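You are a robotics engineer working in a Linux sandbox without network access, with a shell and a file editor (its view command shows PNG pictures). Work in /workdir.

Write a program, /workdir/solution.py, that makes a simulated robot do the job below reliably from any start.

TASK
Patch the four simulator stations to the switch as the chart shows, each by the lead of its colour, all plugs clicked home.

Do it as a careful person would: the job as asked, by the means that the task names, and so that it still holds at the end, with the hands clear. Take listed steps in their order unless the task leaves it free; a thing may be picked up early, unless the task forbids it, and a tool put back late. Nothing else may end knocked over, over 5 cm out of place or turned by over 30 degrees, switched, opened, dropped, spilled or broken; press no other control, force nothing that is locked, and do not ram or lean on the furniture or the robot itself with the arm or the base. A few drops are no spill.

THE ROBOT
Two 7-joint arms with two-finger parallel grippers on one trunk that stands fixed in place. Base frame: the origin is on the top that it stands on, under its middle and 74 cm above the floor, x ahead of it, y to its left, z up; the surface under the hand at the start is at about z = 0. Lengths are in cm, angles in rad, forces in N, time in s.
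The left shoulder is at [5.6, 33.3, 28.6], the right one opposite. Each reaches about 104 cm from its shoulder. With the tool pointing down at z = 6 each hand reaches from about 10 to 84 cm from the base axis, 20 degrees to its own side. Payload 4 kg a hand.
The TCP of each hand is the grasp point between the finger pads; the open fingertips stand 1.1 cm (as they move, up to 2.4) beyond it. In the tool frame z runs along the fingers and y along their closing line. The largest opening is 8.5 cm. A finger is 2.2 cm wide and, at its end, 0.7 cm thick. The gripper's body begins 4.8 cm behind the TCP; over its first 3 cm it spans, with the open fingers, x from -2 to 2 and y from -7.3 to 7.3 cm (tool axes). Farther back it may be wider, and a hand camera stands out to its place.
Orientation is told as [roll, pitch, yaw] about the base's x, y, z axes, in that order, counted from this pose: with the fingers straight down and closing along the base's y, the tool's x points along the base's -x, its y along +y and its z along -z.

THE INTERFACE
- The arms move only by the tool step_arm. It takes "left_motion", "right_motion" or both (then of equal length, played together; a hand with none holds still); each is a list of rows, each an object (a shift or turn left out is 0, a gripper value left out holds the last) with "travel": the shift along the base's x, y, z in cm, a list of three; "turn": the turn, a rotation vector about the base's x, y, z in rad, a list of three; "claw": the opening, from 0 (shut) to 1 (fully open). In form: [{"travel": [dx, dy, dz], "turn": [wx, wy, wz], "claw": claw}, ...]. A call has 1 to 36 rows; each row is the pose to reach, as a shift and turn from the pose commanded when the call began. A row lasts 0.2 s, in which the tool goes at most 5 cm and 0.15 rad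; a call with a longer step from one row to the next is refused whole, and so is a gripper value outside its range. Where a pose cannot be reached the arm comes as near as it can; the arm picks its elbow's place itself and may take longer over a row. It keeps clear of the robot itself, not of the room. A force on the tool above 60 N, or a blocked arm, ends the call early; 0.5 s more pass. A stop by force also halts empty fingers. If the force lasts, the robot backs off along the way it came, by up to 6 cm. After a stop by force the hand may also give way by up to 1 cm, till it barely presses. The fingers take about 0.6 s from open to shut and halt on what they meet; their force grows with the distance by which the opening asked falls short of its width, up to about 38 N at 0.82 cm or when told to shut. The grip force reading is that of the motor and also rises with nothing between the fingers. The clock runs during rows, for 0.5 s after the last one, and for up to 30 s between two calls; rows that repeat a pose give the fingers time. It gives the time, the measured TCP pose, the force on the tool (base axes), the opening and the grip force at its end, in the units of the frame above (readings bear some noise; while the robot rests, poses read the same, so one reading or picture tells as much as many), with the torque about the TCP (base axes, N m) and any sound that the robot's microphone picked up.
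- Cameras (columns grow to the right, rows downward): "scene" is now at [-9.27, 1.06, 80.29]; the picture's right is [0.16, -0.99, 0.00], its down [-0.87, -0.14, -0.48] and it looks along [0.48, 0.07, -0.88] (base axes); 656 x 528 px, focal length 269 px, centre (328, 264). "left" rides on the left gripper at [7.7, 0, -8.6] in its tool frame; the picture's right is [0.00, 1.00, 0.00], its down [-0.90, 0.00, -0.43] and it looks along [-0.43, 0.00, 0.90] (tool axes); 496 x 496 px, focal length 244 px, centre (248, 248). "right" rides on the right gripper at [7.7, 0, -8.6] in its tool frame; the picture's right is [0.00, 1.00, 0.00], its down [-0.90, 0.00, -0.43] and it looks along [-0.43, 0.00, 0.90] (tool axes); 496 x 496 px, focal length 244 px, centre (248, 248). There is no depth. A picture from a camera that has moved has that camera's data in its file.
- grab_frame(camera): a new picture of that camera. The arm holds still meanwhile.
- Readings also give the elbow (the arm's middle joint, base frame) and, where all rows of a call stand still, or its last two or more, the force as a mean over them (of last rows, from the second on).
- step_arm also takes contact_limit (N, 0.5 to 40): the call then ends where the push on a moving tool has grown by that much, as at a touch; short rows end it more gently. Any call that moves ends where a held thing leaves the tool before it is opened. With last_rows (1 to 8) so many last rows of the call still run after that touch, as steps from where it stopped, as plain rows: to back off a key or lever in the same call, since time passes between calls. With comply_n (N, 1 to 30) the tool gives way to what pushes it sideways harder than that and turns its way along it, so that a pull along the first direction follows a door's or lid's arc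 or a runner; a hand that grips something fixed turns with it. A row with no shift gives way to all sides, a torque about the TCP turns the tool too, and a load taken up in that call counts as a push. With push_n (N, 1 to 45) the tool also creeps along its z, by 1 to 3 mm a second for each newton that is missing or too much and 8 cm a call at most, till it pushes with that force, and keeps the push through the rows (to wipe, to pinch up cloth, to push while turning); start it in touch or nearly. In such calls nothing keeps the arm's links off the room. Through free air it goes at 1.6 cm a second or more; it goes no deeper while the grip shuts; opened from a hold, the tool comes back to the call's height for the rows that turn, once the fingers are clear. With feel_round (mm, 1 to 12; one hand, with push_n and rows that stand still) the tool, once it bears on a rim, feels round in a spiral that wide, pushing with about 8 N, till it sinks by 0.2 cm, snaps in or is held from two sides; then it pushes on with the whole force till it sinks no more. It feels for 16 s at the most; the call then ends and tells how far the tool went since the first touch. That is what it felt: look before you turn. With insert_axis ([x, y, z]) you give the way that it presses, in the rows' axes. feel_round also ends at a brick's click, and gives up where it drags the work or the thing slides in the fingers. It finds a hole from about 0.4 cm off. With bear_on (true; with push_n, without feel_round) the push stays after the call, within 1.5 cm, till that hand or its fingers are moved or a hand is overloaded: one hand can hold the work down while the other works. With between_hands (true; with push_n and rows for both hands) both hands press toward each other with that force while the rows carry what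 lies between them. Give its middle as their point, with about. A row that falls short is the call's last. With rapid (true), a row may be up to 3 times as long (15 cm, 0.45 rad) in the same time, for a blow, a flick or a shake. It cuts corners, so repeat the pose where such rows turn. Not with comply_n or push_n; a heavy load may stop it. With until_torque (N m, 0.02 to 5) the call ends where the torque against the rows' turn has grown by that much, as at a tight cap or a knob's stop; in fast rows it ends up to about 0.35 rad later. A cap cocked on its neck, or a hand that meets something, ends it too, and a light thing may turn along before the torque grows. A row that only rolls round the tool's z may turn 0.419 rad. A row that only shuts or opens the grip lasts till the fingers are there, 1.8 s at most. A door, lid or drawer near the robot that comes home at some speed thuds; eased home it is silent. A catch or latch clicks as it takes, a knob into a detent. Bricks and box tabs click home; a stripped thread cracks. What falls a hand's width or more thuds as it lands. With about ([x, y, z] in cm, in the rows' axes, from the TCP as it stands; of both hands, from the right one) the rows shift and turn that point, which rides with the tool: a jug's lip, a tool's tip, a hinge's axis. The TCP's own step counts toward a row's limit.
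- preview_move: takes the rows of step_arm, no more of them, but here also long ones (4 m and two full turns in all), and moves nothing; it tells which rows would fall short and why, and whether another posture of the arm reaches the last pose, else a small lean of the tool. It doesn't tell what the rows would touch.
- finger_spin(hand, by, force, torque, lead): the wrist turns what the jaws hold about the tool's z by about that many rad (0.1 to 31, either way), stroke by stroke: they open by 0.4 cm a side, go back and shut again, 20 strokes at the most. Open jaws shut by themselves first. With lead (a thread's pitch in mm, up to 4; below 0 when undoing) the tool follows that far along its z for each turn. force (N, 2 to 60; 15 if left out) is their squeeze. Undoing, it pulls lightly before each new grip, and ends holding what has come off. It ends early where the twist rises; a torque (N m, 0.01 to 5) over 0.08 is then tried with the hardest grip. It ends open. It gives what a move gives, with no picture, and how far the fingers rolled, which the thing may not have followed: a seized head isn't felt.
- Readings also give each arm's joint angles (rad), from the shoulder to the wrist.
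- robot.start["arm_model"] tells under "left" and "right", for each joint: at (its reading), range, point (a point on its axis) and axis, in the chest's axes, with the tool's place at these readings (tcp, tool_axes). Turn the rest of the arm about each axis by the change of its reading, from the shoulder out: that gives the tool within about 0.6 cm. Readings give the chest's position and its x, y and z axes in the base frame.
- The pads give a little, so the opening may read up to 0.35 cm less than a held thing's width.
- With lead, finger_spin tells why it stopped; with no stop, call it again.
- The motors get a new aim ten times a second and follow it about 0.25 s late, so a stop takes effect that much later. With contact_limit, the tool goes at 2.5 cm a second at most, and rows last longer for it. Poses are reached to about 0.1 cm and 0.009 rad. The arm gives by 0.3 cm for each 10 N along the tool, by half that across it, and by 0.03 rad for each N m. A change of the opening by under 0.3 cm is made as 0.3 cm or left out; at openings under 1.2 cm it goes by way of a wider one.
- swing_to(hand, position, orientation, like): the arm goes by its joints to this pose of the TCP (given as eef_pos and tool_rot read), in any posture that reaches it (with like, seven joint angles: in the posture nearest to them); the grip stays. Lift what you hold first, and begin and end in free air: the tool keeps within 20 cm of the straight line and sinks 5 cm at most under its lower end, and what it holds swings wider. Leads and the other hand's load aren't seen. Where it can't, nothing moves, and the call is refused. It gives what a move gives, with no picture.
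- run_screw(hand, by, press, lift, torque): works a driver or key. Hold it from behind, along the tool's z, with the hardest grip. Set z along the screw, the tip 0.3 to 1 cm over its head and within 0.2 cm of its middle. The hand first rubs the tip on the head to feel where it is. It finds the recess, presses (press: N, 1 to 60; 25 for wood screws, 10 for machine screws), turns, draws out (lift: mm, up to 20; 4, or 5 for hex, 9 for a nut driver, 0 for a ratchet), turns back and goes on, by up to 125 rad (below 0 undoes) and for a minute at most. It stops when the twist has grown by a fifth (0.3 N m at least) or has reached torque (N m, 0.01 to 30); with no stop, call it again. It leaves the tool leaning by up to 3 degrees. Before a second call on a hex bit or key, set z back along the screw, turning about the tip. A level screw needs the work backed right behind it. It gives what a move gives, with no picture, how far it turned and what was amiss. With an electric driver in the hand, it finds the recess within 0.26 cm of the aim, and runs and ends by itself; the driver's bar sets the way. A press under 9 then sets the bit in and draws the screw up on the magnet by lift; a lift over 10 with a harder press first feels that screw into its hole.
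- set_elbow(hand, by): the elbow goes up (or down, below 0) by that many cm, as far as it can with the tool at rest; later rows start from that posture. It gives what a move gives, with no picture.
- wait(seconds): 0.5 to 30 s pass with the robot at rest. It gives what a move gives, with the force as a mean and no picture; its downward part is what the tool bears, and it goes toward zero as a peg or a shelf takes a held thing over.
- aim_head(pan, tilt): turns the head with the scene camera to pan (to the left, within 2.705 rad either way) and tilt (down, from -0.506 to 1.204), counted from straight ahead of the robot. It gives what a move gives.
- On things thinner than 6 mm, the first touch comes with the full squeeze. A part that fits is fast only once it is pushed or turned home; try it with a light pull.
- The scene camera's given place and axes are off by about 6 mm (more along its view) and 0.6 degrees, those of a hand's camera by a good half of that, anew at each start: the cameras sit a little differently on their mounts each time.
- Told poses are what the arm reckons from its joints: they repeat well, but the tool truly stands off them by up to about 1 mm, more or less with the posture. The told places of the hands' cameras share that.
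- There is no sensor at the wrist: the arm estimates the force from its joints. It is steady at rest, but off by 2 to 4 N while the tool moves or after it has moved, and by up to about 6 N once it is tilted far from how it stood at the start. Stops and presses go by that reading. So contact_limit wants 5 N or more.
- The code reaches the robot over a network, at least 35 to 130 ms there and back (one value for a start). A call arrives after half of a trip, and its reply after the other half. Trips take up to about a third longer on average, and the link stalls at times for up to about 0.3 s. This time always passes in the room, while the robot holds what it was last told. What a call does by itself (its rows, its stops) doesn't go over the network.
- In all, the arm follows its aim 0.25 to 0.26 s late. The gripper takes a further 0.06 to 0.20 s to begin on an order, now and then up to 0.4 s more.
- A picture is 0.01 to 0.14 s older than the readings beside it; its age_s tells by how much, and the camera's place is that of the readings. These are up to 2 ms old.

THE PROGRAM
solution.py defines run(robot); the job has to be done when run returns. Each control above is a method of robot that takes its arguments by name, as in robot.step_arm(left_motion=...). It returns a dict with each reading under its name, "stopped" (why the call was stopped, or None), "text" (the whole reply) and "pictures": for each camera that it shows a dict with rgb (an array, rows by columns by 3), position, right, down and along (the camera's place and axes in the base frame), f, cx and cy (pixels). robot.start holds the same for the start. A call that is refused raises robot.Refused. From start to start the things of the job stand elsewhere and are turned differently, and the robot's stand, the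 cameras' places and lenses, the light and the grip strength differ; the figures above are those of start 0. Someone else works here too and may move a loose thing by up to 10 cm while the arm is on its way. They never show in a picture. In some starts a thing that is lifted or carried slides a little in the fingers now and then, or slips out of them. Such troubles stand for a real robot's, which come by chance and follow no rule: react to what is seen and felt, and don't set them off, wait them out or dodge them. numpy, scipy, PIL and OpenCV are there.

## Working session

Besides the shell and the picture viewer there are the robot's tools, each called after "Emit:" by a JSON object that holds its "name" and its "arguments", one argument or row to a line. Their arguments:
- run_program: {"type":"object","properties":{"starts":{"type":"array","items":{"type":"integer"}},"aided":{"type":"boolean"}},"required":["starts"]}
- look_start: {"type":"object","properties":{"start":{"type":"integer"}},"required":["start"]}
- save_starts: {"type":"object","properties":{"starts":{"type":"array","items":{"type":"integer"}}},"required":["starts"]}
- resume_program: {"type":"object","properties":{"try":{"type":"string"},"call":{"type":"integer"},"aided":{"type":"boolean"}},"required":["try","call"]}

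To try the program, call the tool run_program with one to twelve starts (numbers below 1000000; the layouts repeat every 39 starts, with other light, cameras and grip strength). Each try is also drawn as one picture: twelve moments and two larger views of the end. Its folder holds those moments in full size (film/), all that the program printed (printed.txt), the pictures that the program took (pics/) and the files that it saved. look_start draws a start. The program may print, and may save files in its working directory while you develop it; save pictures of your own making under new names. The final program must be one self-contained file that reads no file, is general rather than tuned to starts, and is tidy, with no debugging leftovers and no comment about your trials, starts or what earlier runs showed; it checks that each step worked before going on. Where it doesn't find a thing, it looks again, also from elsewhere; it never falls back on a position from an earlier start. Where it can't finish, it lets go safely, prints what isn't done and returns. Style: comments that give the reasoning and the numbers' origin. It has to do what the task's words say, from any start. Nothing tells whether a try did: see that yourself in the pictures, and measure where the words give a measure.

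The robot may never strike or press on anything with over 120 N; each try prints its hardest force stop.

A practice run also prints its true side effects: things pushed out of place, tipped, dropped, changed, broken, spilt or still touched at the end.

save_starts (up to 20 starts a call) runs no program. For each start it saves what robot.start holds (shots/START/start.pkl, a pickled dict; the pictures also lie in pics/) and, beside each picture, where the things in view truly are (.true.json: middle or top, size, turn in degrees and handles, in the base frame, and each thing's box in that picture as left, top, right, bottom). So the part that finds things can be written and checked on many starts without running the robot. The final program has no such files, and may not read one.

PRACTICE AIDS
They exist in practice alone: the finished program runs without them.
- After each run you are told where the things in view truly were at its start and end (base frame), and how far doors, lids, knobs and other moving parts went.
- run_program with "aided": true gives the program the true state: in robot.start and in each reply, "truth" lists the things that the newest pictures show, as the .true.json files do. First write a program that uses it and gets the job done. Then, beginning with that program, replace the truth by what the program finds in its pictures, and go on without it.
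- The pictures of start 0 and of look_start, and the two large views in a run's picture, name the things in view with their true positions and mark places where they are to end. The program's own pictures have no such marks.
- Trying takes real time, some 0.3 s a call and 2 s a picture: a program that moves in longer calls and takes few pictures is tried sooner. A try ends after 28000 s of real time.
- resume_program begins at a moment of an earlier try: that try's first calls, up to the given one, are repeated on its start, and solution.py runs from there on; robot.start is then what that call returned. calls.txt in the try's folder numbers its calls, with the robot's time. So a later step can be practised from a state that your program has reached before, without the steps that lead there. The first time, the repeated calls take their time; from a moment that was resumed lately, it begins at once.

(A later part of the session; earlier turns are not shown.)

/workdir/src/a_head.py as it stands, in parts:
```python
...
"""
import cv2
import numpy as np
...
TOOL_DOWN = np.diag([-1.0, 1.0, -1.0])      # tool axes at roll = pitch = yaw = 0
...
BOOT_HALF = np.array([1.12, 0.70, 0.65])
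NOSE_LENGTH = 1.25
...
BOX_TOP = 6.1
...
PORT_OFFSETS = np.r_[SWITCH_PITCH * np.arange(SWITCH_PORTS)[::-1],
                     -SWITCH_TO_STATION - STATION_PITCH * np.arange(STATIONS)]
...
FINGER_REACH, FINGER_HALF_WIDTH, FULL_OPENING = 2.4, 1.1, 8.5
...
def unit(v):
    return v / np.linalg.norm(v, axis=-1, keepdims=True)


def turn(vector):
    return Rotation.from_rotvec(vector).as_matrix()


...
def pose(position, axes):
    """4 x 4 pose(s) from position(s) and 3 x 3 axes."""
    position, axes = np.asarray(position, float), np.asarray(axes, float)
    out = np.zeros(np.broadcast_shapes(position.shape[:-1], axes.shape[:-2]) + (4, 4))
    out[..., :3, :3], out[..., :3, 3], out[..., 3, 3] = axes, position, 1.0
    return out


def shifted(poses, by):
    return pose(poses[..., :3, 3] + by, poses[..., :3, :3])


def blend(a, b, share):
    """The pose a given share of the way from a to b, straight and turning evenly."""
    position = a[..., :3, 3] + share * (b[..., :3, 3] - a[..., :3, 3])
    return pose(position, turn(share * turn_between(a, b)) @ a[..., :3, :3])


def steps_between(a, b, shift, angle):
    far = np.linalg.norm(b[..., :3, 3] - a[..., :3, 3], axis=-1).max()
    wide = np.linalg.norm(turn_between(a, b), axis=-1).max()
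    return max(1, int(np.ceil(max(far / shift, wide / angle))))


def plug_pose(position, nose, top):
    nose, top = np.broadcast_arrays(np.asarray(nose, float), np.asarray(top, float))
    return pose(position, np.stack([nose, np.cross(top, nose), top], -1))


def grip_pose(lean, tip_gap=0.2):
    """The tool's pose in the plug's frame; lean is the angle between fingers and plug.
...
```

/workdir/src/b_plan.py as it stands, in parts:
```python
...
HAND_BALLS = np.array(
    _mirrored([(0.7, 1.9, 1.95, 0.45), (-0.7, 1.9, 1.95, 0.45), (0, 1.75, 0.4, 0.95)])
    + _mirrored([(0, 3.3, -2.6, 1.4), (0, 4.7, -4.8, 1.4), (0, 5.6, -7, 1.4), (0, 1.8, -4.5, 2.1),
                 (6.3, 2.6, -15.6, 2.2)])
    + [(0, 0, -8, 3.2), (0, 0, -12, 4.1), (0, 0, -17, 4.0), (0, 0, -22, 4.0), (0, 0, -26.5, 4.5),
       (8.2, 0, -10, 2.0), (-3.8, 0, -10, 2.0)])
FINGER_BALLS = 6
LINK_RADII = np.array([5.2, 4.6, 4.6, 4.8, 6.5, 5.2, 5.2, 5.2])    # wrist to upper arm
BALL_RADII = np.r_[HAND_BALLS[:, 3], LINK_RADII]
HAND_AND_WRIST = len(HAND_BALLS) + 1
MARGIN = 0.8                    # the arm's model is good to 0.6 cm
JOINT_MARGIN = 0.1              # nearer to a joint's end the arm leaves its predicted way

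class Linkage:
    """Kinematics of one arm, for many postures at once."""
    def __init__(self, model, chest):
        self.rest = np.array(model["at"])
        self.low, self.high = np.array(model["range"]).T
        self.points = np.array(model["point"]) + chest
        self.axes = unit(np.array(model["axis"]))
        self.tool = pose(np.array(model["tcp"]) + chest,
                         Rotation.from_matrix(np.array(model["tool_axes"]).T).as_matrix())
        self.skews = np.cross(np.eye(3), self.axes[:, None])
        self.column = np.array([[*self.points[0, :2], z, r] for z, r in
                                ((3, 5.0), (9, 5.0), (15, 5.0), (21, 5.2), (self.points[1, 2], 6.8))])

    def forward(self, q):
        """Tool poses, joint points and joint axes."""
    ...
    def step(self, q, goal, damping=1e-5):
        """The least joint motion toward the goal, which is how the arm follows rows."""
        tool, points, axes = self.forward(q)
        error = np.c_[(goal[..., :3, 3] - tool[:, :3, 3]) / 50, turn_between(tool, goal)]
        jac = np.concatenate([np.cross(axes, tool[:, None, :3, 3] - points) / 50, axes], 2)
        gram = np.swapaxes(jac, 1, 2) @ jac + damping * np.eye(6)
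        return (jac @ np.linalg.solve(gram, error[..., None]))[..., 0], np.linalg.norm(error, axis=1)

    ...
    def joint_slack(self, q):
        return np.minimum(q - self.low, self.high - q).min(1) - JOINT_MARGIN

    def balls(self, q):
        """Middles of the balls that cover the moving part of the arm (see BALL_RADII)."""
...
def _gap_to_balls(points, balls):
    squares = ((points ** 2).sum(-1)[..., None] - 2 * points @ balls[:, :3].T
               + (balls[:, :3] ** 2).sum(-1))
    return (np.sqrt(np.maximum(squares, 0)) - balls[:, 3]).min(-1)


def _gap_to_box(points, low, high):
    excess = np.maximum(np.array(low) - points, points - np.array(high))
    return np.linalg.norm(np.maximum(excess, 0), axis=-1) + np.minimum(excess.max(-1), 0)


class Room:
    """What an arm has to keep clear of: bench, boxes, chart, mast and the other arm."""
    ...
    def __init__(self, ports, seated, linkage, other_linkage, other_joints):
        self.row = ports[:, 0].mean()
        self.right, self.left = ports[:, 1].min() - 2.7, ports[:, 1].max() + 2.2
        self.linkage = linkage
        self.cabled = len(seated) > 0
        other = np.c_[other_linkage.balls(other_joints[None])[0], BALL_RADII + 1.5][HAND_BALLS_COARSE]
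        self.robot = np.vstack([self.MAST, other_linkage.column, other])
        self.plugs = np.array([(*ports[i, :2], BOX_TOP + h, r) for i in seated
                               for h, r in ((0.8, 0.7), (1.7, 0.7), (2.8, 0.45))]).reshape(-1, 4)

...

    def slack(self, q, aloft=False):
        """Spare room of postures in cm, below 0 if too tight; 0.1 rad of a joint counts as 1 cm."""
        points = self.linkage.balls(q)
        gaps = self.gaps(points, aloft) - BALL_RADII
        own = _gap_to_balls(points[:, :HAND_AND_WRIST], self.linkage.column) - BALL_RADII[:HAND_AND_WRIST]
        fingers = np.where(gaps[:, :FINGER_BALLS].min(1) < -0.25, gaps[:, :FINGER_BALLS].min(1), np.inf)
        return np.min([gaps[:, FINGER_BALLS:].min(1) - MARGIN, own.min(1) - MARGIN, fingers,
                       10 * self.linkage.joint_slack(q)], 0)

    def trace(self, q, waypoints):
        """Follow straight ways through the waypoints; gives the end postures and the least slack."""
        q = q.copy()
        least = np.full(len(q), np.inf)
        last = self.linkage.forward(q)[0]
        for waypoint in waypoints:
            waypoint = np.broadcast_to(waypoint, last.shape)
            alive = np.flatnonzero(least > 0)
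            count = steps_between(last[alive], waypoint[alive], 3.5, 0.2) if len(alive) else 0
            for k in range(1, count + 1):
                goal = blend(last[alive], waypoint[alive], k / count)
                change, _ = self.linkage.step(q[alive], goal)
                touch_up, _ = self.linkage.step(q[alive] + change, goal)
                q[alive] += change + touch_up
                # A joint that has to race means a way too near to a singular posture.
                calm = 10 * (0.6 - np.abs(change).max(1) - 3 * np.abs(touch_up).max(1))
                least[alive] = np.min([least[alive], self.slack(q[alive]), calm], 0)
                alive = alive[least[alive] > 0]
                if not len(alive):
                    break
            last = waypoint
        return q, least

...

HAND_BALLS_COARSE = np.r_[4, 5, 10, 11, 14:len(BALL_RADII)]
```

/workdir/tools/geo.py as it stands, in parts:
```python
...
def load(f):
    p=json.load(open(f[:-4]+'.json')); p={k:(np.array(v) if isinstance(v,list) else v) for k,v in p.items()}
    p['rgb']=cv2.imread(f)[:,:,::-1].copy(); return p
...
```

```bash
cd /workdir && python - <<'E'
import re
s=open('src/b_plan.py').read()
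s=s.replace("""MARGIN = 0.8                    # the arm's model is good to 0.6 cm
""","""# Fingers may touch; the hand's pose is known well, the links' only to 0.6 cm.
BALL_MARGINS = np.r_[[-0.25] * FINGER_BALLS, [0.2] * (len(HAND_BALLS) - FINGER_BALLS), [1.0] * len(LINK_RADII)]
COARSE_BALLS = np.r_[4, 5, 10, 11, 14:len(BALL_RADII)]
""")
s=s.replace("[HAND_BALLS_COARSE]","[COARSE_BALLS]").replace("""

HAND_BALLS_COARSE = np.r_[4, 5, 10, 11, 14:len(BALL_RADII)]
""","")
a=s.index("    def slack(self"); b=s.index("    def trace(")
s=s[:a]+'''    def hand_fits(self, tools):
        points = HAND_BALLS[:, :3] @ np.swapaxes(tools[..., :3, :3], -1, -2) + tools[..., None, :3, 3]
        return (self.gaps(points) > (BALL_RADII + BALL_MARGINS)[:len(HAND_BALLS)]).all(-1)

    def slack(self, q, aloft=False):
        """Spare room of postures in cm, below 0 if too tight; 0.1 rad of a joint counts as 1 cm."""
        points = self.linkage.balls(q)
        gaps = self.gaps(points, aloft) - BALL_RADII - BALL_MARGINS
        own = _gap_to_balls(points[:, :HAND_AND_WRIST], self.linkage.column) - BALL_RADII[:HAND_AND_WRIST] - 1
        # The hand works close to things by design: where it fits, its room doesn't rank postures.
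        hand = gaps[:, :len(HAND_BALLS)].min(1)
        return np.min([np.where(hand < 0, hand, np.inf), gaps[:, len(HAND_BALLS):].min(1), own.min(1),
                       10 * self.linkage.joint_slack(q)], 0)

'''+s[b:]
a=s.index("    def trace("); 
s=s[:a]+'''    def trace(self, q, waypoints, least=np.inf):
        """Follow straight ways through the waypoints; gives the end postures and the least slack."""
        q = q.copy()
        least = np.full(len(q), least)
        last = self.linkage.forward(q)[0]
        for waypoint in waypoints:
            waypoint = np.broadcast_to(waypoint, last.shape)
            alive = np.flatnonzero(least > 0)
            count = steps_between(last[alive], waypoint[alive], 3.5, 0.2) if len(alive) else 0
            for k in range(1, count + 1):
                goal = blend(last[alive], waypoint[alive], k / count)
                change, _ = self.linkage.step(q[alive], goal)
                touch_up, _ = self.linkage.step(q[alive] + change, goal)
                q[alive] += change + touch_up
                # A joint that has to race means a way too near to a singular posture.
                calm = 10 * (0.6 - np.abs(change).max(1) - 3 * np.abs(touch_up).max(1))
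                least[alive] = np.min([least[alive], self.slack(q[alive]), calm], 0)
                alive = alive[least[alive] > 0]
                if not len(alive):
                    break
            last = waypoint
        return q, least

    def postures(self, goal, near):
        """The postures that reach a pose with room to spare."""
        q = self.linkage.postures(goal, np.vstack([near, self.linkage.seeds]))
        return q[self.slack(q) > 0] if len(q) else q

    def swing_is_clear(self, a, b):
        """For pairs of postures: is the straight way of the joints free?"""
        a, b = np.broadcast_arrays(np.atleast_2d(a), np.atleast_2d(b))
        count = int(np.abs(b - a).max() / 0.1) + 2
        way = (a[:, None] + np.linspace(0, 1, count)[:, None] * (b - a)[:, None]).reshape(-1, 7)
        clear = self.linkage.balls(way)[:, :HAND_AND_WRIST, 0].min(1) > -15    # only the front has been seen
        for aloft in (False, True):
            slack = self.slack(way, aloft).reshape(len(a), count)
            clear &= (slack >= np.minimum(slack[:, [0, -1]].min(1, keepdims=True), 0) - 0.05).ravel()
        return clear.reshape(len(a), count).all(1)

    def swings(self, a, b):
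        """Postures to swing through from a to b, or None; detours are tried shortest first."""
        if self.swing_is_clear(a, b)[0]:
            return [b]
        rng = np.random.default_rng(0)
        vias = a + rng.uniform(0, 1, (900, 7)) * (b - a) + rng.normal(size=(900, 7)) * rng.uniform(0.1, 1, (900, 1))
        vias = vias[self.slack(vias, aloft=True) > 0]
        vias = vias[np.argsort(swing_length(a, vias) + swing_length(vias, b))]
        for batch in np.array_split(vias, len(vias) // 25 + 1):
            if len(batch):
                batch = batch[self.swing_is_clear(a, batch)]
            if len(batch):
                batch = batch[self.swing_is_clear(batch, b)]
            if len(batch):
                return [batch[0], b]
        return None


def swing_length(a, b):
    """The slowest joint sets a swing's time; the shoulder's joints count more, as they sweep more room."""
    change = np.abs(b - a)
    return change.max(-1) + 0.3 * change[..., :4].sum(-1)
'''
s=s.replace("""        self.column = np.array(""","""        self.seeds = np.random.default_rng(0).uniform(self.low, self.high, (90, 7)) * [0.8, 0.7, 1, 1, 1, 1, 1]
        self.column = np.array(""")
open('src/b_plan.py','w').write(s)
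E
cat > src/c_route.py <<'E'

# ---------------------------------------------------------------- routes of a plug

SEATED_HEIGHT = BOX_TOP + BOOT_HALF[0] + 0.1            # of the boot's middle
CARRY_HEIGHT = SEATED_HEIGHT + NOSE_LENGTH + 0.35       # the nose just clears the boxes
PLUGGING_LEANS = np.radians([35, 30, 45])               # flatter, the hand's back meets the bench
CARRYING_LEANS = np.radians([75, 60, 88])
TIP_GAP = 0.3                                           # the fingers pass over a cord without pressing it

Route = namedtuple("Route", "cost start frame lean spot spot_turn new_lean seat seat_turn",
                   defaults=[None] * 5)


def _heading_and_tilt(tool):
    axes = tool[:3, :3] @ TOOL_DOWN
    x, y, z, w = Rotation.from_matrix(axes).as_quat()
    heading = 2 * np.arctan2(z, w)
    return heading, Rotation.from_matrix(turn(-heading * Z) @ axes).as_rotvec()


def heading_changes(a, b):
    """The hand's turn about the vertical from a to b: the short way, then the long one if it is of use."""
    change = (_heading_and_tilt(b)[0] - _heading_and_tilt(a)[0] + np.pi) % (2 * np.pi) - np.pi
    return [change] if abs(change) < 1.6 else [change, change - np.copysign(2 * np.pi, change)]


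def carry(a, b, about):
    """Tool poses from a to b; the hand turns about the vertical by the amount nearest to the one given."""
    (heading, tilt), (end_heading, end_tilt) = _heading_and_tilt(a), _heading_and_tilt(b)
    change = about + (end_heading - heading - about + np.pi) % (2 * np.pi) - np.pi
    count = int((abs(change) + np.linalg.norm(end_tilt - tilt)) / 0.55) + 1
    share = np.linspace(0, 1, count + 1)[1:, None]
    axes = turn((heading + share * change) * Z) @ turn(tilt + share * (end_tilt - tilt)) @ TOOL_DOWN
    return list(pose(a[:3, 3] + share * (b[:3, 3] - a[:3, 3]), axes))


def grip_frames(plug):
    """The plug's frame for each of its four faces that the hand could come from."""
    frames = []
    for quarter in range(4):
        axes = plug[:3, :3] @ turn(quarter * np.pi / 2 * X)
        level = np.hypot(axes[2, 1], axes[2, 2])
        roll = np.arctan2(axes[2, 1], axes[2, 2])
        if level < 0.45:                                # standing: any face will do
            frames.append(pose(plug[:3, 3], axes))
        elif abs(roll) < 0.9:
            # Closing fingers turn a rolled plug flat, so the hand follows its roll only a little.
            frames.append(pose(plug[:3, 3], axes @ turn((np.clip(roll, -0.2, 0.2) - roll) * X)))
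    return frames


def grasp_pose(frame, lean, opening=1.0):
    """Tool pose for a plug's frame, raised if a finger's corner would meet the bench."""
    tool = frame @ grip_pose(lean, TIP_GAP)
    corners = np.array([(x, y, FINGER_REACH) for x in (-FINGER_HALF_WIDTH, FINGER_HALF_WIDTH)
                        for y in (-opening - 1.0, opening + 1.0)])
    lowest = (corners @ tool[2, :3]).min() + tool[2, 3]
    return shifted(tool, max(0.0, TIP_GAP - 0.05 - lowest) * Z)


def raised(tool, plug):
    """The same pose with the plug at carrying height."""
    return shifted(tool, max(CARRY_HEIGHT - plug[2, 3], 4.0) * Z)


def regrip_way(spot, lean, new_lean):
    """The fingers roll on their low corner from one lean to the other."""
    return [spot @ grip_pose(a, TIP_GAP) for a in np.linspace(lean, new_lean, 4)[1:]]


def seat_poses(port, across_wide_side):
    """Poses of the gripped plug's frame in a port; the port's wide side lies along the row."""
    tops = [-X] if across_wide_side else [-Y, Y]
    return [plug_pose([*port[:2], SEATED_HEIGHT], -Z, top) for top in tops]


def port_way(seated_tool):
    """In front of the port, over it, and the way out.

    The plug comes in level from the front, under the arches of other leads;
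    its nose sweeps away a cord that lies on the port.
    """
    over = shifted(seated_tool, (CARRY_HEIGHT - SEATED_HEIGHT) * Z)
    back = shifted(seated_tool, -4.5 * seated_tool[:3, 2])
    away = shifted(back, np.array([seated_tool[0, 3] - 10 - back[0, 3], 0, 5.0]))
    return shifted(over, -5 * X), over, [back, away]


class RoutePlanner:
    """Finds a grip and postures in which one arm can take a plug all the way to a port."""

    def __init__(self, room, joints, spots):
        self.room, self.joints, self.spots = room, joints, spots
        self.reach_of_wrist = (25.0, 72.0)              # from the shoulder: elbow folded, and stretched

    def may_reach(self, tools):
        wrist = tools[..., :3, 3] - 31 * tools[..., :3, 2]
        far = np.linalg.norm(wrist - self.room.linkage.points[1], axis=-1)
        return (far > self.reach_of_wrist[0]) & (far < self.reach_of_wrist[1]) & self.room.hand_fits(tools)

    def usable_seats(self, seats, lean):
        return [seat for seat in seats if self.may_reach(seat @ grip_pose(lean, TIP_GAP))]

    def pick(self, q, least, routes_cost):
        """Index and cost of the best living posture."""
        cost = np.where(least > 0, routes_cost - 1.5 * np.minimum(least, 2.0), np.inf)
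        return int(np.argmin(cost)), cost.min()

    def to_seat(self, q, least, costs, tool, lean, seats):
        """From postures that hold the plug aloft: (cost, index, seat, turn), or None."""
        for seat in self.usable_seats(seats, lean):
            seated = seat @ grip_pose(lean, TIP_GAP)
            front, over, way_out = port_way(seated)
            for about in heading_changes(tool, front):
                end, slack = self.room.trace(q, carry(tool, front, about) + [over, seated] + way_out, least)
                index, cost = self.pick(end, slack, costs)
                if np.isfinite(cost):
                    return cost + 0.7 * abs(about), index, seat, about
        return None

    def by_spot(self, q, least, costs, tool, frame, lean, seats, tries):
        """The same by way of a new grip on a free spot, nearest spots first."""
        leans = [a for a in PLUGGING_LEANS if self.usable_seats(seats, a)]
        if not leans:
            return None
        spots, extra = self.spots
        swivel = np.arccos(np.clip(spots[:, :2, 0] @ unit(frame[:2, 0] + 1e-6), -1, 1))
        extra = extra + 0.15 * np.linalg.norm(spots[:, :3, 3] - frame[:3, 3], axis=1) + 1.5 * swivel
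        first = self.may_reach(spots @ grip_pose(lean, TIP_GAP))
        options = sorted((extra[i] + 1.5 * rank, i, a) for rank, a in enumerate(leans)
                         for i in np.flatnonzero(first & self.may_reach(spots @ grip_pose(a, TIP_GAP))))
        failed = []
        for cost, i, new_lean in options:
            spot = spots[i]
            if any(np.linalg.norm(spot[:3, 3] - f[:3, 3]) < 7 and spot[:3, 0] @ f[:3, 0] > 0.99 for f in failed):
                continue                                # so like a failed one that it would fail too
            if len(failed) >= tries:
                break
            down = spot @ grip_pose(lean, TIP_GAP)
            roll = regrip_way(spot, lean, new_lean)
            up = raised(roll[-1], spot)
            for about in heading_changes(tool, down):
                end, slack = self.room.trace(q, carry(tool, raised(down, spot), about) + [down] + roll + [up], least)
                found = (slack > 0).any() and self.to_seat(end, slack, costs, up, new_lean, seats)
                if found:
                    return found[0] + cost + 0.7 * abs(about), found[1], (spot, about, new_lean, *found[2:])
            failed.append(spot)
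        return None

    def lifts(self, plug, leans):
        """For each grip that fits: its frame and lean, the postures before and after lifting, their slack."""
        for lean in leans:
            for frame in grip_frames(plug):
                grasp = grasp_pose(frame, lean)
                above = raised(grasp, frame)
                if grasp[2, 2] > -0.4 or not self.may_reach(grasp):
                    continue
                starts = self.room.postures(above, self.joints)
                if len(starts):
                    _, least = self.room.trace(starts, [grasp], self.room.slack(starts))
                    if (least > 0).any():
                        yield frame, lean, above, starts[least > 0], least[least > 0]

    def routes(self, plug, seats):
        """Routes from the plug to one of the seats: with one grip if that can be done, else with two."""
        lifts = []
        for frame, lean, above, q, least in self.lifts(plug, PLUGGING_LEANS):
            costs = 0.6 * swing_length(self.joints, q)
            lifts.append((frame, lean, above, q, least))
            found = self.to_seat(q, least, costs, above, lean, seats)
            if found:
                cost, index, seat, about = found
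                yield Route(cost + 8 * abs(lean - PLUGGING_LEANS[0]), q[index], frame, lean,
                            seat=seat, seat_turn=about)
                return
        for frame, lean, above, q, least in self.lifts(plug, CARRYING_LEANS):
            found = self.by_spot(q, least, 0.6 * swing_length(self.joints, q), above, frame, lean, seats, 14)
            if found:
                yield Route(found[0] + 6, q[found[1]], frame, lean, *found[2])
                return
E
sed -i 's/^import cv2$/from collections import namedtuple\n\nimport cv2/' src/a_head.py
cat > tools/build.sh <<'E'
#!/bin/bash
# build.sh [extra dev file appended]
cd /workdir; cat src/[a-z]_*.py > lib.py; cp lib.py solution.py
if [ -n "$1" ]; then cat "$1" >> solution.py; fi
python -m py_compile solution.py
E
chmod +x tools/build.sh; cat src/[a-z]_*.py > lib.py
cat > tools/test_plan.py <<'E'
import sys,pickle,json,time; sys.path.insert(0,'/workdir')
from lib import *
rough=pickle.load(open('/workdir/rough.pkl','rb')); rough[31]=(42,51)
WANT={'yellow':(0,6),'purple':(1,8),'red':(2,5),'green':(4,7)}
def setup(s):
    st=pickle.load(open(f'/workdir/shots/{s}/start.pkl','rb'))
    T=json.load(open(f'/workdir/shots/{s}/pics/000_scene.true.json'))['things']
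    row=min([31.7,36.7,41.7],key=lambda v:abs(v-rough[s][0])); yc=rough[s][1]
    ports=np.c_[np.full(9,row),yc-6.8+PORT_OFFSETS,np.full(9,BOX_TOP)]
    L={k:Linkage(st['arm_model'][k],np.array(st['chest position'])) for k in('left','right')}
    park={'left':np.array([.8,0,-.15,1.5,0,1.64,2.22]),'right':np.array([-0.8,0,0.15,1.5,0,1.64,-2.22])}
    for k,sg in(('left',1),('right',-1)):
        q=L[k].postures(pose([25,sg*58,42],TOOL_DOWN),park[k][None]); park[k]=q[0] if len(q) else park[k]
    plugs=[]
    for t in T:
        if 'plug' in t['name']:
            a=np.radians(t['yaw']+90); n=np.array([np.cos(a),np.sin(a),0])
            c=np.array(t['centre'])-.5*n; c[2]=.65
            plugs.append((t['name'].split()[0],plug_pose(c,n,Z)))
    return st,ports,L,park,plugs
def spots(ports):
    row=ports[0,0]
    P=[plug_pose([x,y,.65],[np.cos(a),np.sin(a),0],Z) for x in np.arange(row-7,11,-3.5) for y in np.arange(ports[-1,1]-5,ports[0,1]+1,3.5) for a in np.radians(np.arange(0,360,22.5))]
    return np.array(P),np.zeros(len(P))
if __name__=='__main__':
  for s in eval(sys.argv[1]):
    st,ports,L,park,plugs=setup(s); print('start',s,ports[2,:2],np.round(park['left'],2),np.round(park['right'],2))
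    sp=spots(ports)
    for col,P in plugs[::2]:
        line=f'  {col:7s}{np.round(P[:2,3])}'
        for port in WANT[col]:
            for k,o in(('left','right'),('right','left')):
                t=time.process_time()
                room=Room(ports,[],L[k],L[o],park[o])
                pl=RoutePlanner(room,np.array(st[k+'_joint angles']),sp)
                r=next(pl.routes(P,seat_poses(ports[port],True)),None)
                d='-' if r is None else (f'A{np.degrees(r.lean):.0f}' if r.spot is None else f'B{np.degrees(r.lean):.0f}/{np.degrees(r.new_lean):.0f}@{np.degrees(np.arctan2(r.spot[1,0],r.spot[0,0])):.0f}')+f' c{r.cost:.1f}'
                line+=f' | p{port}{k[0]} {d:18s} {time.process_time()-t:.1f}s'
        print(line,flush=True)
E
OMP_NUM_THREADS=1 python tools/test_plan.py '[0,2,13,17,31]'
```

```text
start 0 [41.7 17. ] [ 0.87 -0.4   1.26  1.52  0.39  1.74 -2.72] [-0.79 -0.    0.14  1.5   0.    1.64 -2.22]
  red    [30. 14.] | p2l -                  0.8s | p2r B75/35@-67 c11.2   0.3s | p5l A35 c1.7           0.0s | p5r B75/35@-67 c11.3   0.3s
  yellow [30. -3.] | p0l -                  0.1s | p0r B75/35@112 c6.4    0.2s | p6l B75/35@68 c9.7     0.2s | p6r B75/35@112 c6.4    0.2s
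  green  [21. 13.] | p4l -                  0.0s | p4r B60/35@-158 c11.8  0.6s | p7l -                  0.0s | p7r B60/35@-158 c11.8  0.6s
  purple [27.  2.] | p1l -                  0.1s | p1r A45 c3.8           0.1s | p8l A45 c2.4           0.1s | p8r -                  1.4s
start 2 [36.7  17.25] [ 0.87 -0.4   1.26  1.52  0.38  1.74 -2.71] [-0.79 -0.    0.14  1.5   0.    1.64 -2.22]
  red    [26. 12.] | p2l -                  0.0s | p2r B75/35@-90 c11.0   0.3s | p5l B88/35@-135 c10.8  0.2s | p5r B75/35@-90 c11.0   0.3s
  yellow [25.  3.] | p0l -                  0.1s | p0r -                  1.1s | p6l A35 c3.7           0.0s | p6r B75/35@112 c9.7    0.2s
  green  [14. 14.] | p4l -                  0.0s | p4r -                  0.4s | p7l -                  0.0s | p7r -                  0.4s
  purple [15. -4.] | p1l -                  0.1s | p1r B88/35@135 c9.8    0.2s | p8l B75/35@135 c8.8    0.3s | p8r -                  0.4s
start 13 [31.7  22.25] [ 0.87 -0.4   1.26  1.52  0.38  1.74 -2.71] [-0.79 -0.    0.14  1.5   0.    1.64 -2.22]
  red    [22. 13.] | p2l -                  0.0s | p2r -                  1.3s | p5l -                  0.0s | p5r B75/35@-112 c10.0  0.3s
  yellow [19.  1.] | p0l -                  0.2s | p0r -                  0.8s | p6l -                  1.6s | p6r -                  0.9s
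  green  [11. 17.] | p4l -                  0.0s | p4r B75/35@-158 c8.8   0.1s | p7l -                  0.0s | p7r -                  1.2s
  purple [9. 4.] | p1l -                  0.1s | p1r -                  0.0s | p8l A30 c2.4           0.1s | p8r -                  0.0s
start 17 [31.7  22.75] [ 0.87 -0.4   1.26  1.52  0.38  1.74 -2.71] [-0.79 -0.    0.14  1.5   0.    1.64 -2.22]
  red    [21. 14.] | p2l -                  0.0s | p2r -                  1.0s | p5l -                  0.0s | p5r B88/35@-112 c10.3  0.8s
  yellow [20.  1.] | p0l -                  0.1s | p0r -                  0.9s | p6l -                  1.5s | p6r -                  0.9s
  green  [13. 27.] | p4l -                  0.0s | p4r -                  0.0s | p7l -                  0.0s | p7r -                  0.0s
  purple [12.  5.] | p1l -                  0.1s | p1r -                  0.8s | p8l B75/35@90 c8.9     0.1s | p8r -                  0.9s
start 31 [41.7 51. ] [ 0.87 -0.4   1.26  1.52  0.39  1.74 -2.72] [-0.79 -0.    0.14  1.5   0.    1.64 -2.22]
  red    [31. 45.] | p2l -                  1.7s | p2r -                  0.0s | p5l -                  0.2s | p5r -                  0.0s
  yellow [31. 29.] | p0l A35 c2.0           0.0s | p0r -                  0.2s | p6l -                  0.2s | p6r A30 c2.1           0.2s
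  green  [22. 48.] | p4l -                  0.1s | p4r -                  0.0s | p7l -                  0.1s | p7r -                  0.0s
  purple [25. 32.] | p1l A30 c4.6           0.1s | p1r -                  0.2s | p8l -                  0.1s | p8r A35 c-0.4          0.1s
```

```bash
cd /workdir && cat > tools/t2.py <<'E'
import sys; sys.path.insert(0,'/workdir/tools')
from test_plan import *
np.set_printoptions(precision=2,suppress=True,linewidth=200)
for s in [0,2,13,31]:
    st,ports,L,park,plugs=setup(s); print('start',s,ports[:,1])
    for k,o in(('left','right'),('right','left')):
        room=Room(ports,[],L[k],L[o],park[o])
        for top,nm in((-X,'front'),(-Y,'right'),(Y,'left ')):
          line=''
          for a in (30,35,45):
            line+=f' a{a}:'
            for p in range(9):
                T=plug_pose([*ports[p,:2],SEATED_HEIGHT],-Z,top)@grip_pose(np.radians(a),TIP_GAP)
                q=room.postures(T,np.zeros((1,7)))
                line+=f'{len(q):3d}'
          print(' ',k[0],nm,line)
st,ports,L,park,plugs=setup(2)
for k,o in(('left','right'),('right','left')):
    room=Room(ports,[],L[k],L[o],park[o])
    for p in (0,4,8):
        T=plug_pose([*ports[p,:2],SEATED_HEIGHT],-Z,-X)@grip_pose(np.radians(35),TIP_GAP)
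        q=room.postures(T,np.zeros((1,7))); print(k,p); 
        if len(q): print(np.c_[q,room.slack(q),L[k].forward(q)[1][:,3]][np.argsort(q[:,0])])
E
OMP_NUM_THREADS=1 python tools/t2.py
```

```text
start 0 [ 23.8  20.4  17.   13.6  10.2   3.2  -2.4  -8.  -13.6]
  l front  a30:  0  0  0 15 25 21 23 18 18 a35:  0  0  0  0 22 23 20 19 17 a45:  0  0  0  0  0 16 16 16 16
  l right  a30: 21 20 18 20 19 19 20 18  0 a35: 22 21 20 20 20 20 14  9  0 a45: 21 22 20 18 18 16  8  0  0
  l left   a30: 27 28 26 31 32 25 25 25 23 a35: 30 29 29 29 32 29 22 25 25 a45: 28 26 27 29 30 32 35 29 27
  r front  a30: 21 20 20 18 17 20 21 24 15 a35: 19 20 19 17 18 19 23 20  0 a45: 18 19 18 16 17 15 16 11  0
  r right  a30: 27 29 24 24 27 22 22 32 29 a35: 27 29 27 26 26 23 26 30 28 a45: 35 28 27 27 29 31 29 30 27
  r left   a30:  0  0  0  0 14 18 18 21 20 a35:  0  0  0  0  0 16 20 20 20 a45:  0  0  0  0  0  7 15 16 18
start 2 [ 24.05  20.65  17.25  13.85  10.45   3.45  -2.15  -7.75 -13.35]
  l front  a30:  0  0  0  0 12 26 21 19 19 a35:  0  0  0  0  0 20 17 16 18 a45:  0  0  0  0  0 13 15 13 14
  l right  a30: 23 25 22 22 24 17 16 18 11 a35: 24 24 22 21 23 17 14 15  0 a45: 21 21 19 18 17 13 13  0  0
  l left   a30: 33 26 29 29 32 27 24 23 22 a35: 27 25 31 28 31 30 28 26 25 a45: 26 26 25 29 27 31 37 31 27
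  r front  a30: 19 17 19 19 19 21 26 28  0 a35: 17 17 17 17 17 18 18 17  0 a45:  0 14 13 14 13 15 15  0  0
  r right  a30: 33 29 28 24 26 25 26 29 26 a35: 31 30 30 27 27 30 30 31 28 a45: 36 31 25 27 25 32 33 27 27
  r left   a30:  0  0  0  9 17 17 16 22 21 a35:  0  0  0  0  8 14 17 21 21 a45:  0  0  0  0  0 10 13 15 17
start 13 [29.05 25.65 22.25 18.85 15.45  8.45  2.85 -2.75 -8.35]
  l front  a30:  0  0  0  0  0 14 22 18 17 a35:  0  0  0  0  0  0 19 16 15 a45:  0  0  0  0  0  0 10 12 13
  l right  a30: 28 25 26 18 14 15 15 14 15 a35: 26 22 19 15 15 14 14 12 14 a45: 20 19 16 14 13 12 12 10  0
  l left   a30: 31 33 12 11  7 15 32 28 24 a35: 29 26 17  9  0 12 32 23 24 a45: 27 28 29 15  1  0  0 26 26
  r front  a30:  0 16 16 16 17 17 18 23 15 a35:  0  0 16 16 15 15 17 18  0 a45:  0  0  0 16 12 13 12 10  0
  r right  a30: 26 26 24 25 22 25 28 31 16 a35: 28 28 28 27 26 22 25 34 13 a45: 30 27 25 23 26 25 28  0  0
  r left   a30:  0  0  0  0 11 15 14 14 15 a35:  0  0  0  0  0 14 13 14 14 a45:  0  0  0  0  0  0 11 12 12
start 31 [57.8 54.4 51.  47.6 44.2 37.2 31.6 26.  20.4]
  l front  a30: 38 35  7  0  0  0  0  0  0 a35: 40 17  0  0  0  0  0  0  0 a45: 17  0  0  0  0  0  0  0  0
  l right  a30: 26 23 24 25 27 25 22 21 19 a35: 24 25 30 27 27 27 20 20 20 a45: 31 32 29 24 19 20 20 18 20
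  l left   a30: 19 20 21 23 24 25 27 30 27 a35: 20 19 21 22 23 25 27 28 28 a45: 17 21 21 23 24 25 24 26 26
  r front  a30:  0  0  0  0  0 36 31 22 20 a35:  0  0  0  0  0 39 27 18 20 a45:  0  0  0  0  0  0  0 20 19
  r right  a30:  0  0  0 40 42 30 26 27 28 a35:  0  0  0 37 36 29 27 30 29 a45:  0 40 41 37 33 32 37 33 27
  r left   a30:  0  0  0  0  0  0  0  0  0 a35:  0  0  0  0  0  0  0  0  0 a45:  0  0  0  0  0  0  0  0  0
left 0
left 4
left 8
[[-2.54 -1.34  1.69  1.77 -1.34 -1.84 -2.32  0.99 38.91  8.82 38.78]
 [-2.5  -1.14  1.94  1.77  1.65  1.57  0.79  3.68 35.54  9.01 46.58]
 [-2.35 -0.92  2.31  1.77 -1.69 -1.23 -2.33  6.04 28.19  8.26 54.43]
 [-2.2  -0.82  2.59  1.76  1.31  1.03  0.87  3.67 22.67  7.33 57.49]
 [-2.08 -0.77  2.79  1.76 -1.94 -0.91 -2.22  1.61 18.67  6.55 58.79]
 [-1.67 -0.76 -2.85  1.74  0.72  0.6   1.27  1.03  7.06  3.8  58.9 ]
 [ 0.66  1.34 -1.45  1.72  1.8   1.85  0.82  0.96 38.93  8.81 38.67]
 [ 0.67  1.26 -1.35  1.72 -1.41 -1.74 -2.34  2.01 37.9   8.99 41.87]
 [ 0.7   1.16 -1.21  1.72  1.64  1.6   0.79  3.47 35.88  9.03 45.99]
 [ 0.79  1.   -0.95  1.72  1.5   1.36  0.8   5.82 31.32  8.68 51.78]
 [ 0.79  1.   -0.95  1.72 -1.65 -1.36 -2.35  5.86 31.24  8.68 51.86]
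 [ 0.94  0.86 -0.65  1.73 -1.8  -1.13 -2.31  6.49 25.37  7.84 56.18]
 [ 1.    0.83 -0.53  1.73  1.27  1.04  0.86  7.03 22.99  7.42 57.34]
 [ 1.09  0.79 -0.39  1.73 -1.94 -0.96 -2.24  6.97 20.33  6.92 58.32]
 [ 1.19  0.76 -0.23  1.74  1.11  0.87  0.95  6.95 17.42  6.31 59.03]
 [ 1.35  0.75  0.03  1.74 -2.2  -0.74 -2.08  6.86 12.7   5.25 59.48]
 [ 1.45  0.75  0.19  1.75  0.81  0.66  1.16  6.83  9.85  4.55 59.33]
 [ 1.66  0.79  0.5   1.76 -2.67 -0.55 -1.71  2.24  3.98  2.98 58.  ]]
right 0
[[-2.34 -1.47  1.57  1.35 -1.13 -1.91 -2.06  0.35 34.29 -2.19 33.28]
 [-2.34 -1.47  1.57  1.35  2.01  1.91  1.09  0.36 34.29 -2.19 33.29]
 [-2.27 -1.16  2.11  1.35  1.57  1.49  1.01  2.4  29.47 -2.55 45.72]
 [-2.21 -1.09  2.29  1.35 -1.7  -1.36 -2.12  2.39 26.73 -2.32 48.61]
 [-1.93 -0.93  2.9   1.33 -2.15 -1.01 -1.95  0.59 16.22 -0.81 53.73]
 [-1.92 -0.93  2.92  1.33  0.97  1.    1.2   0.33 15.8  -0.74 53.8 ]
 [-1.69 -0.93 -2.92  1.32  0.58  0.84  1.43  0.29  8.27  0.73 53.68]
 [ 0.87  1.32 -1.3   1.3  -1.37 -1.71 -2.12  2.37 32.88 -2.59 39.72]
 [ 0.88  1.29 -1.25  1.29  1.73  1.67  1.02  2.4  32.43 -2.62 40.79]
 [ 0.96  1.13 -0.93  1.3  -1.66 -1.44 -2.13  2.39 28.5  -2.49 46.84]
 [ 0.98  1.11 -0.87  1.3   1.44  1.4   1.02  2.4  27.6  -2.41 47.77]
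 [ 1.09  1.01 -0.57  1.31 -1.92 -1.21 -2.07  2.39 22.79 -1.86 51.35]
 [ 1.21  0.95 -0.34  1.31  1.05  1.08  1.14  2.4  18.74 -1.25 53.08]
 [ 1.37  0.92 -0.02  1.32 -2.35 -0.94 -1.88  2.38 13.25 -0.29 54.03]
 [ 1.41  0.92  0.06  1.32  0.72  0.91  1.31  2.4  11.85 -0.02 54.05]
 [ 1.62  0.95  0.46  1.33  0.32  0.8   1.57  2.23  5.05  1.43 52.76]
 [ 1.62  0.95  0.46  1.33 -2.82 -0.8  -1.57  1.33  5.04  1.43 52.75]]
right 4
[[ -2.59  -1.3    1.71   1.87  -1.38  -1.81  -2.38   1.3   39.61 -10.6   40.43]
 [ -2.56  -1.15   1.89   1.87   1.67   1.61   0.74   3.32  37.05 -10.74  46.25]
 [ -2.38  -0.87   2.33   1.87  -1.68  -1.18  -2.38   5.63  28.    -9.76  55.93]
 [ -2.25  -0.79   2.57   1.86   1.36   1.01   0.81   3.87  23.16  -8.88  58.52]
 [ -2.09  -0.73   2.81   1.86  -1.9   -0.86  -2.27   1.4   18.37  -7.87  60.01]
 [ -1.66  -0.73  -2.82   1.84   0.77   0.54   1.22   1.35   6.67  -4.88  59.92]
 [  0.62   1.26  -1.37   1.82  -1.42  -1.75  -2.39   1.87  39.01 -10.69  42.13]
 [  0.63   1.2   -1.3    1.82   1.68   1.68   0.75   2.63  38.06 -10.74  44.32]
 [  0.75   0.97  -0.96   1.82  -1.64  -1.34  -2.4    5.55  31.75 -10.33  52.94]
 [  0.85   0.86  -0.75   1.82   1.41   1.17   0.77   6.07  27.5   -9.7   56.24]
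 [  0.88   0.84  -0.69   1.83  -1.76  -1.12  -2.37   5.88  26.21  -9.48  57.01]
 [  1.02   0.77  -0.45   1.83   1.27   0.96   0.83   6.    21.66  -8.6   59.07]
 [  1.06   0.75  -0.39   1.84  -1.9   -0.92  -2.3    5.96  20.35  -8.33  59.49]
 [  1.19   0.72  -0.2    1.84   1.14   0.81   0.9    5.93  16.83  -7.54  60.28]
 [  1.4    0.71   0.12   1.85  -2.2   -0.65  -2.1    5.82  11.15  -6.14  60.55]
 [  1.48   0.71   0.23   1.85   0.85   0.6    1.11   5.81   9.17  -5.61  60.36]
 [  1.67   0.75   0.52   1.86  -2.61  -0.48  -1.76   2.67   3.82  -4.08  59.06]]
right 8
```

```bash
cd /workdir && cat > tools/dbg.py <<'E'
import sys; sys.path.insert(0,'/workdir/tools')
from test_plan import *
import lib, collections
np.set_printoptions(precision=2,suppress=True,linewidth=200)
def why(room,q):
    q=q[None]; pts=room.linkage.balls(q)[0]; r=BALL_RADII+BALL_MARGINS
    x,y,z=pts.T; d={}
    d['table']=z-r; d['chart']=np.maximum((room.row+6.5+.55*z-x)*.87,z-28)-r
    d['clutter']=np.maximum((z+y-room.right+13)*.7,z-13)-r
    d['box']=lib._gap_to_box(pts,(room.row-BOX_FRONT,room.right,-9),(room.row+BOX_BACK,room.left,BOX_TOP))-r
    d['mast']=lib._gap_to_balls(pts,room.MAST)-r
    d['other']=lib._gap_to_balls(pts,room.robot[len(room.MAST):])-r
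    if room.cabled: d['plugs']=lib._gap_to_balls(pts,room.plugs)-r
    d['own']=lib._gap_to_balls(pts[:HAND_AND_WRIST],room.linkage.column)-BALL_RADII[:HAND_AND_WRIST]-1
    d['joint']=10*(np.minimum(q-room.linkage.low,room.linkage.high-q)[0]-JOINT_MARGIN)
    k=min(d,key=lambda k:d[k].min())
    return f'{k}{d[k].argmin()}' if d[k].min()<=0 else 'calm'
class DRoom(Room):
    log=collections.Counter()
    def trace(s,q,w,least=np.inf):
        least=np.full(len(q),least); 
        for i,x in enumerate(w):
            al=least>0
            q,least=Room.trace(s,q,[x],least)
            for j in np.flatnonzero(al&(least<=0)): s.log[(i-len(w),len(w),why(s,q[j]))]+=1
        return q,least
if __name__=='__main__':
  for s,col,port,k in eval(sys.argv[1]):
    st,ports,L,park,plugs=setup(s); o='left' if k=='right' else 'right'
    P=[p for c,p in plugs if c==col][0]
    room=DRoom(ports,[],L[k],L[o],park[o]); DRoom.log.clear()
    pl=RoutePlanner(room,np.array(st[k+'_joint angles']),spots(ports))
    print(s,col,port,k,P[:3,3],P[:3,0],[(round(np.degrees(l[1])),len(l[3])) for l in pl.lifts(P,np.r_[PLUGGING_LEANS,CARRYING_LEANS])])
    r=next(pl.routes(P,seat_poses(ports[port],True)),None); print(r is not None,DRoom.log.most_common(12))
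E
OMP_NUM_THREADS=1 python tools/dbg.py "[(0,'yellow',0,'right'),(2,'yellow',0,'right'),(2,'green',4,'right'),(2,'green',7,'left'),(2,'red',5,'left'),(13,'yellow',6,'right'),(13,'yellow',6,'left'),(13,'red',2,'right'),(17,'green',4,'right'),(17,'green',7,'left'),(0,'purple',8,'right')]"
```

```text
0 yellow 0 right [30.23 -2.8   0.65] [-0.07  1.    0.  ] [(45, 4), (75, 25), (60, 25), (88, 18)]
True [((-1, 1, 'joint3'), 14), ((-3, 6, 'joint6'), 12), ((-4, 6, 'joint3'), 11), ((-4, 6, 'calm'), 10), ((-1, 1, 'joint0'), 9), ((-3, 6, 'joint3'), 7), ((-1, 1, 'joint6'), 6), ((-2, 6, 'joint3'), 5), ((-1, 1, 'clutter27'), 4), ((-1, 1, 'joint2'), 4), ((-4, 6, 'joint0'), 4), ((-4, 6, 'clutter27'), 3)]
2 yellow 0 right [24.54  2.58  0.65] [0.53 0.85 0.  ] [(75, 13), (88, 19)]
False [((-2, 6, 'joint3'), 37), ((-2, 7, 'mast23'), 31), ((-3, 7, 'mast27'), 21), ((-7, 7, 'joint6'), 18), ((-4, 6, 'calm'), 18), ((-3, 7, 'joint6'), 14), ((-1, 9, 'other14'), 14), ((-4, 7, 'joint3'), 14), ((-3, 7, 'joint3'), 14), ((-4, 7, 'joint2'), 14), ((-1, 1, 'joint2'), 12), ((-6, 7, 'joint6'), 11)]
2 green 4 right [13.71 13.66  0.65] [ 0.37 -0.93  0.  ] [(88, 14)]
False [((-1, 1, 'other23'), 22), ((-3, 6, 'other23'), 22), ((-4, 6, 'joint5'), 16), ((-7, 7, 'joint6'), 13), ((-2, 6, 'joint5'), 13), ((-6, 6, 'joint6'), 12), ((-2, 7, 'joint5'), 12), ((-2, 6, 'other23'), 12), ((-2, 8, 'joint5'), 10), ((-4, 6, 'mast27'), 8), ((-3, 6, 'joint5'), 8), ((-4, 6, 'other23'), 7)]
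2 green 7 left [13.71 13.66  0.65] [ 0.37 -0.93  0.  ] []
False []
2 red 5 left [26.16 12.4   0.65] [ 0.09 -1.    0.  ] [(88, 18)]
True [((-5, 6, 'joint3'), 35), ((-5, 7, 'joint3'), 14), ((-4, 6, 'joint3'), 11), ((-1, 1, 'joint0'), 4), ((-1, 1, 'joint2'), 4), ((-3, 6, 'joint3'), 4), ((-6, 7, 'joint6'), 3), ((-1, 1, 'chart27'), 2), ((-6, 6, 'mast28'), 2), ((-4, 6, 'joint2'), 2), ((-7, 7, 'mast28'), 2), ((-6, 7, 'joint4'), 2)]
13 yellow 6 right [18.52  0.7   0.65] [-0.03  1.    0.  ] [(75, 12), (88, 15)]
False [((-1, 9, 'mast23'), 25), ((-7, 8, 'joint6'), 21), ((-4, 6, 'joint3'), 20), ((-6, 7, 'joint6'), 19), ((-4, 6, 'calm'), 17), ((-2, 6, 'joint3'), 14), ((-5, 6, 'joint3'), 14), ((-2, 8, 'chart27'), 12), ((-1, 8, 'mast23'), 12), ((-6, 6, 'joint6'), 11), ((-3, 6, 'joint3'), 10), ((-2, 6, 'chart27'), 10)]
13 yellow 6 left [18.52  0.7   0.65] [-0.03  1.    0.  ] [(35, 6), (30, 3), (45, 9), (75, 18), (60, 9), (88, 19)]
False [((-2, 6, 'joint5'), 73), ((-6, 6, 'joint6'), 38), ((-3, 6, 'joint5'), 37), ((-3, 6, 'other23'), 32), ((-1, 6, 'joint5'), 27), ((-4, 6, 'mast27'), 26), ((-6, 6, 'joint5'), 25), ((-2, 6, 'other23'), 24), ((-1, 9, 'mast23'), 24), ((-5, 10, 'calm'), 23), ((-5, 9, 'calm'), 18), ((-1, 7, 'joint5'), 15)]
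13 red 2 right [21.54 13.2   0.65] [-0.09 -1.    0.  ] [(75, 18), (60, 14), (88, 17)]
False [((-2, 6, 'joint5'), 72), ((-3, 6, 'other23'), 46), ((-2, 7, 'joint5'), 36), ((-3, 6, 'joint5'), 30), ((-6, 6, 'mast27'), 29), ((-7, 7, 'joint6'), 28), ((-6, 6, 'joint6'), 23), ((-1, 6, 'joint5'), 23), ((-4, 6, 'other23'), 22), ((-6, 7, 'joint6'), 17), ((-1, 7, 'joint5'), 17), ((-8, 8, 'joint6'), 16)]
17 green 4 right [12.93 26.95  0.65] [-0.45 -0.89  0.  ] []
False []
17 green 7 left [12.93 26.95  0.65] [-0.45 -0.89  0.  ] []
False []
0 purple 8 right [26.68  2.21  0.65] [-0.16  0.99  0.  ] [(45, 10), (75, 20), (60, 22), (88, 15)]
False [((-5, 9, 'joint3'), 120), ((-4, 6, 'joint3'), 42), ((-5, 9, 'calm'), 39), ((-3, 6, 'joint3'), 37), ((-4, 6, 'calm'), 34), ((-3, 6, 'clutter27'), 28), ((-7, 7, 'joint6'), 27), ((-2, 6, 'clutter27'), 25), ((-5, 8, 'joint3'), 24), ((-3, 6, 'joint6'), 23), ((-5, 6, 'joint3'), 21), ((-6, 9, 'joint4'), 20)]
```

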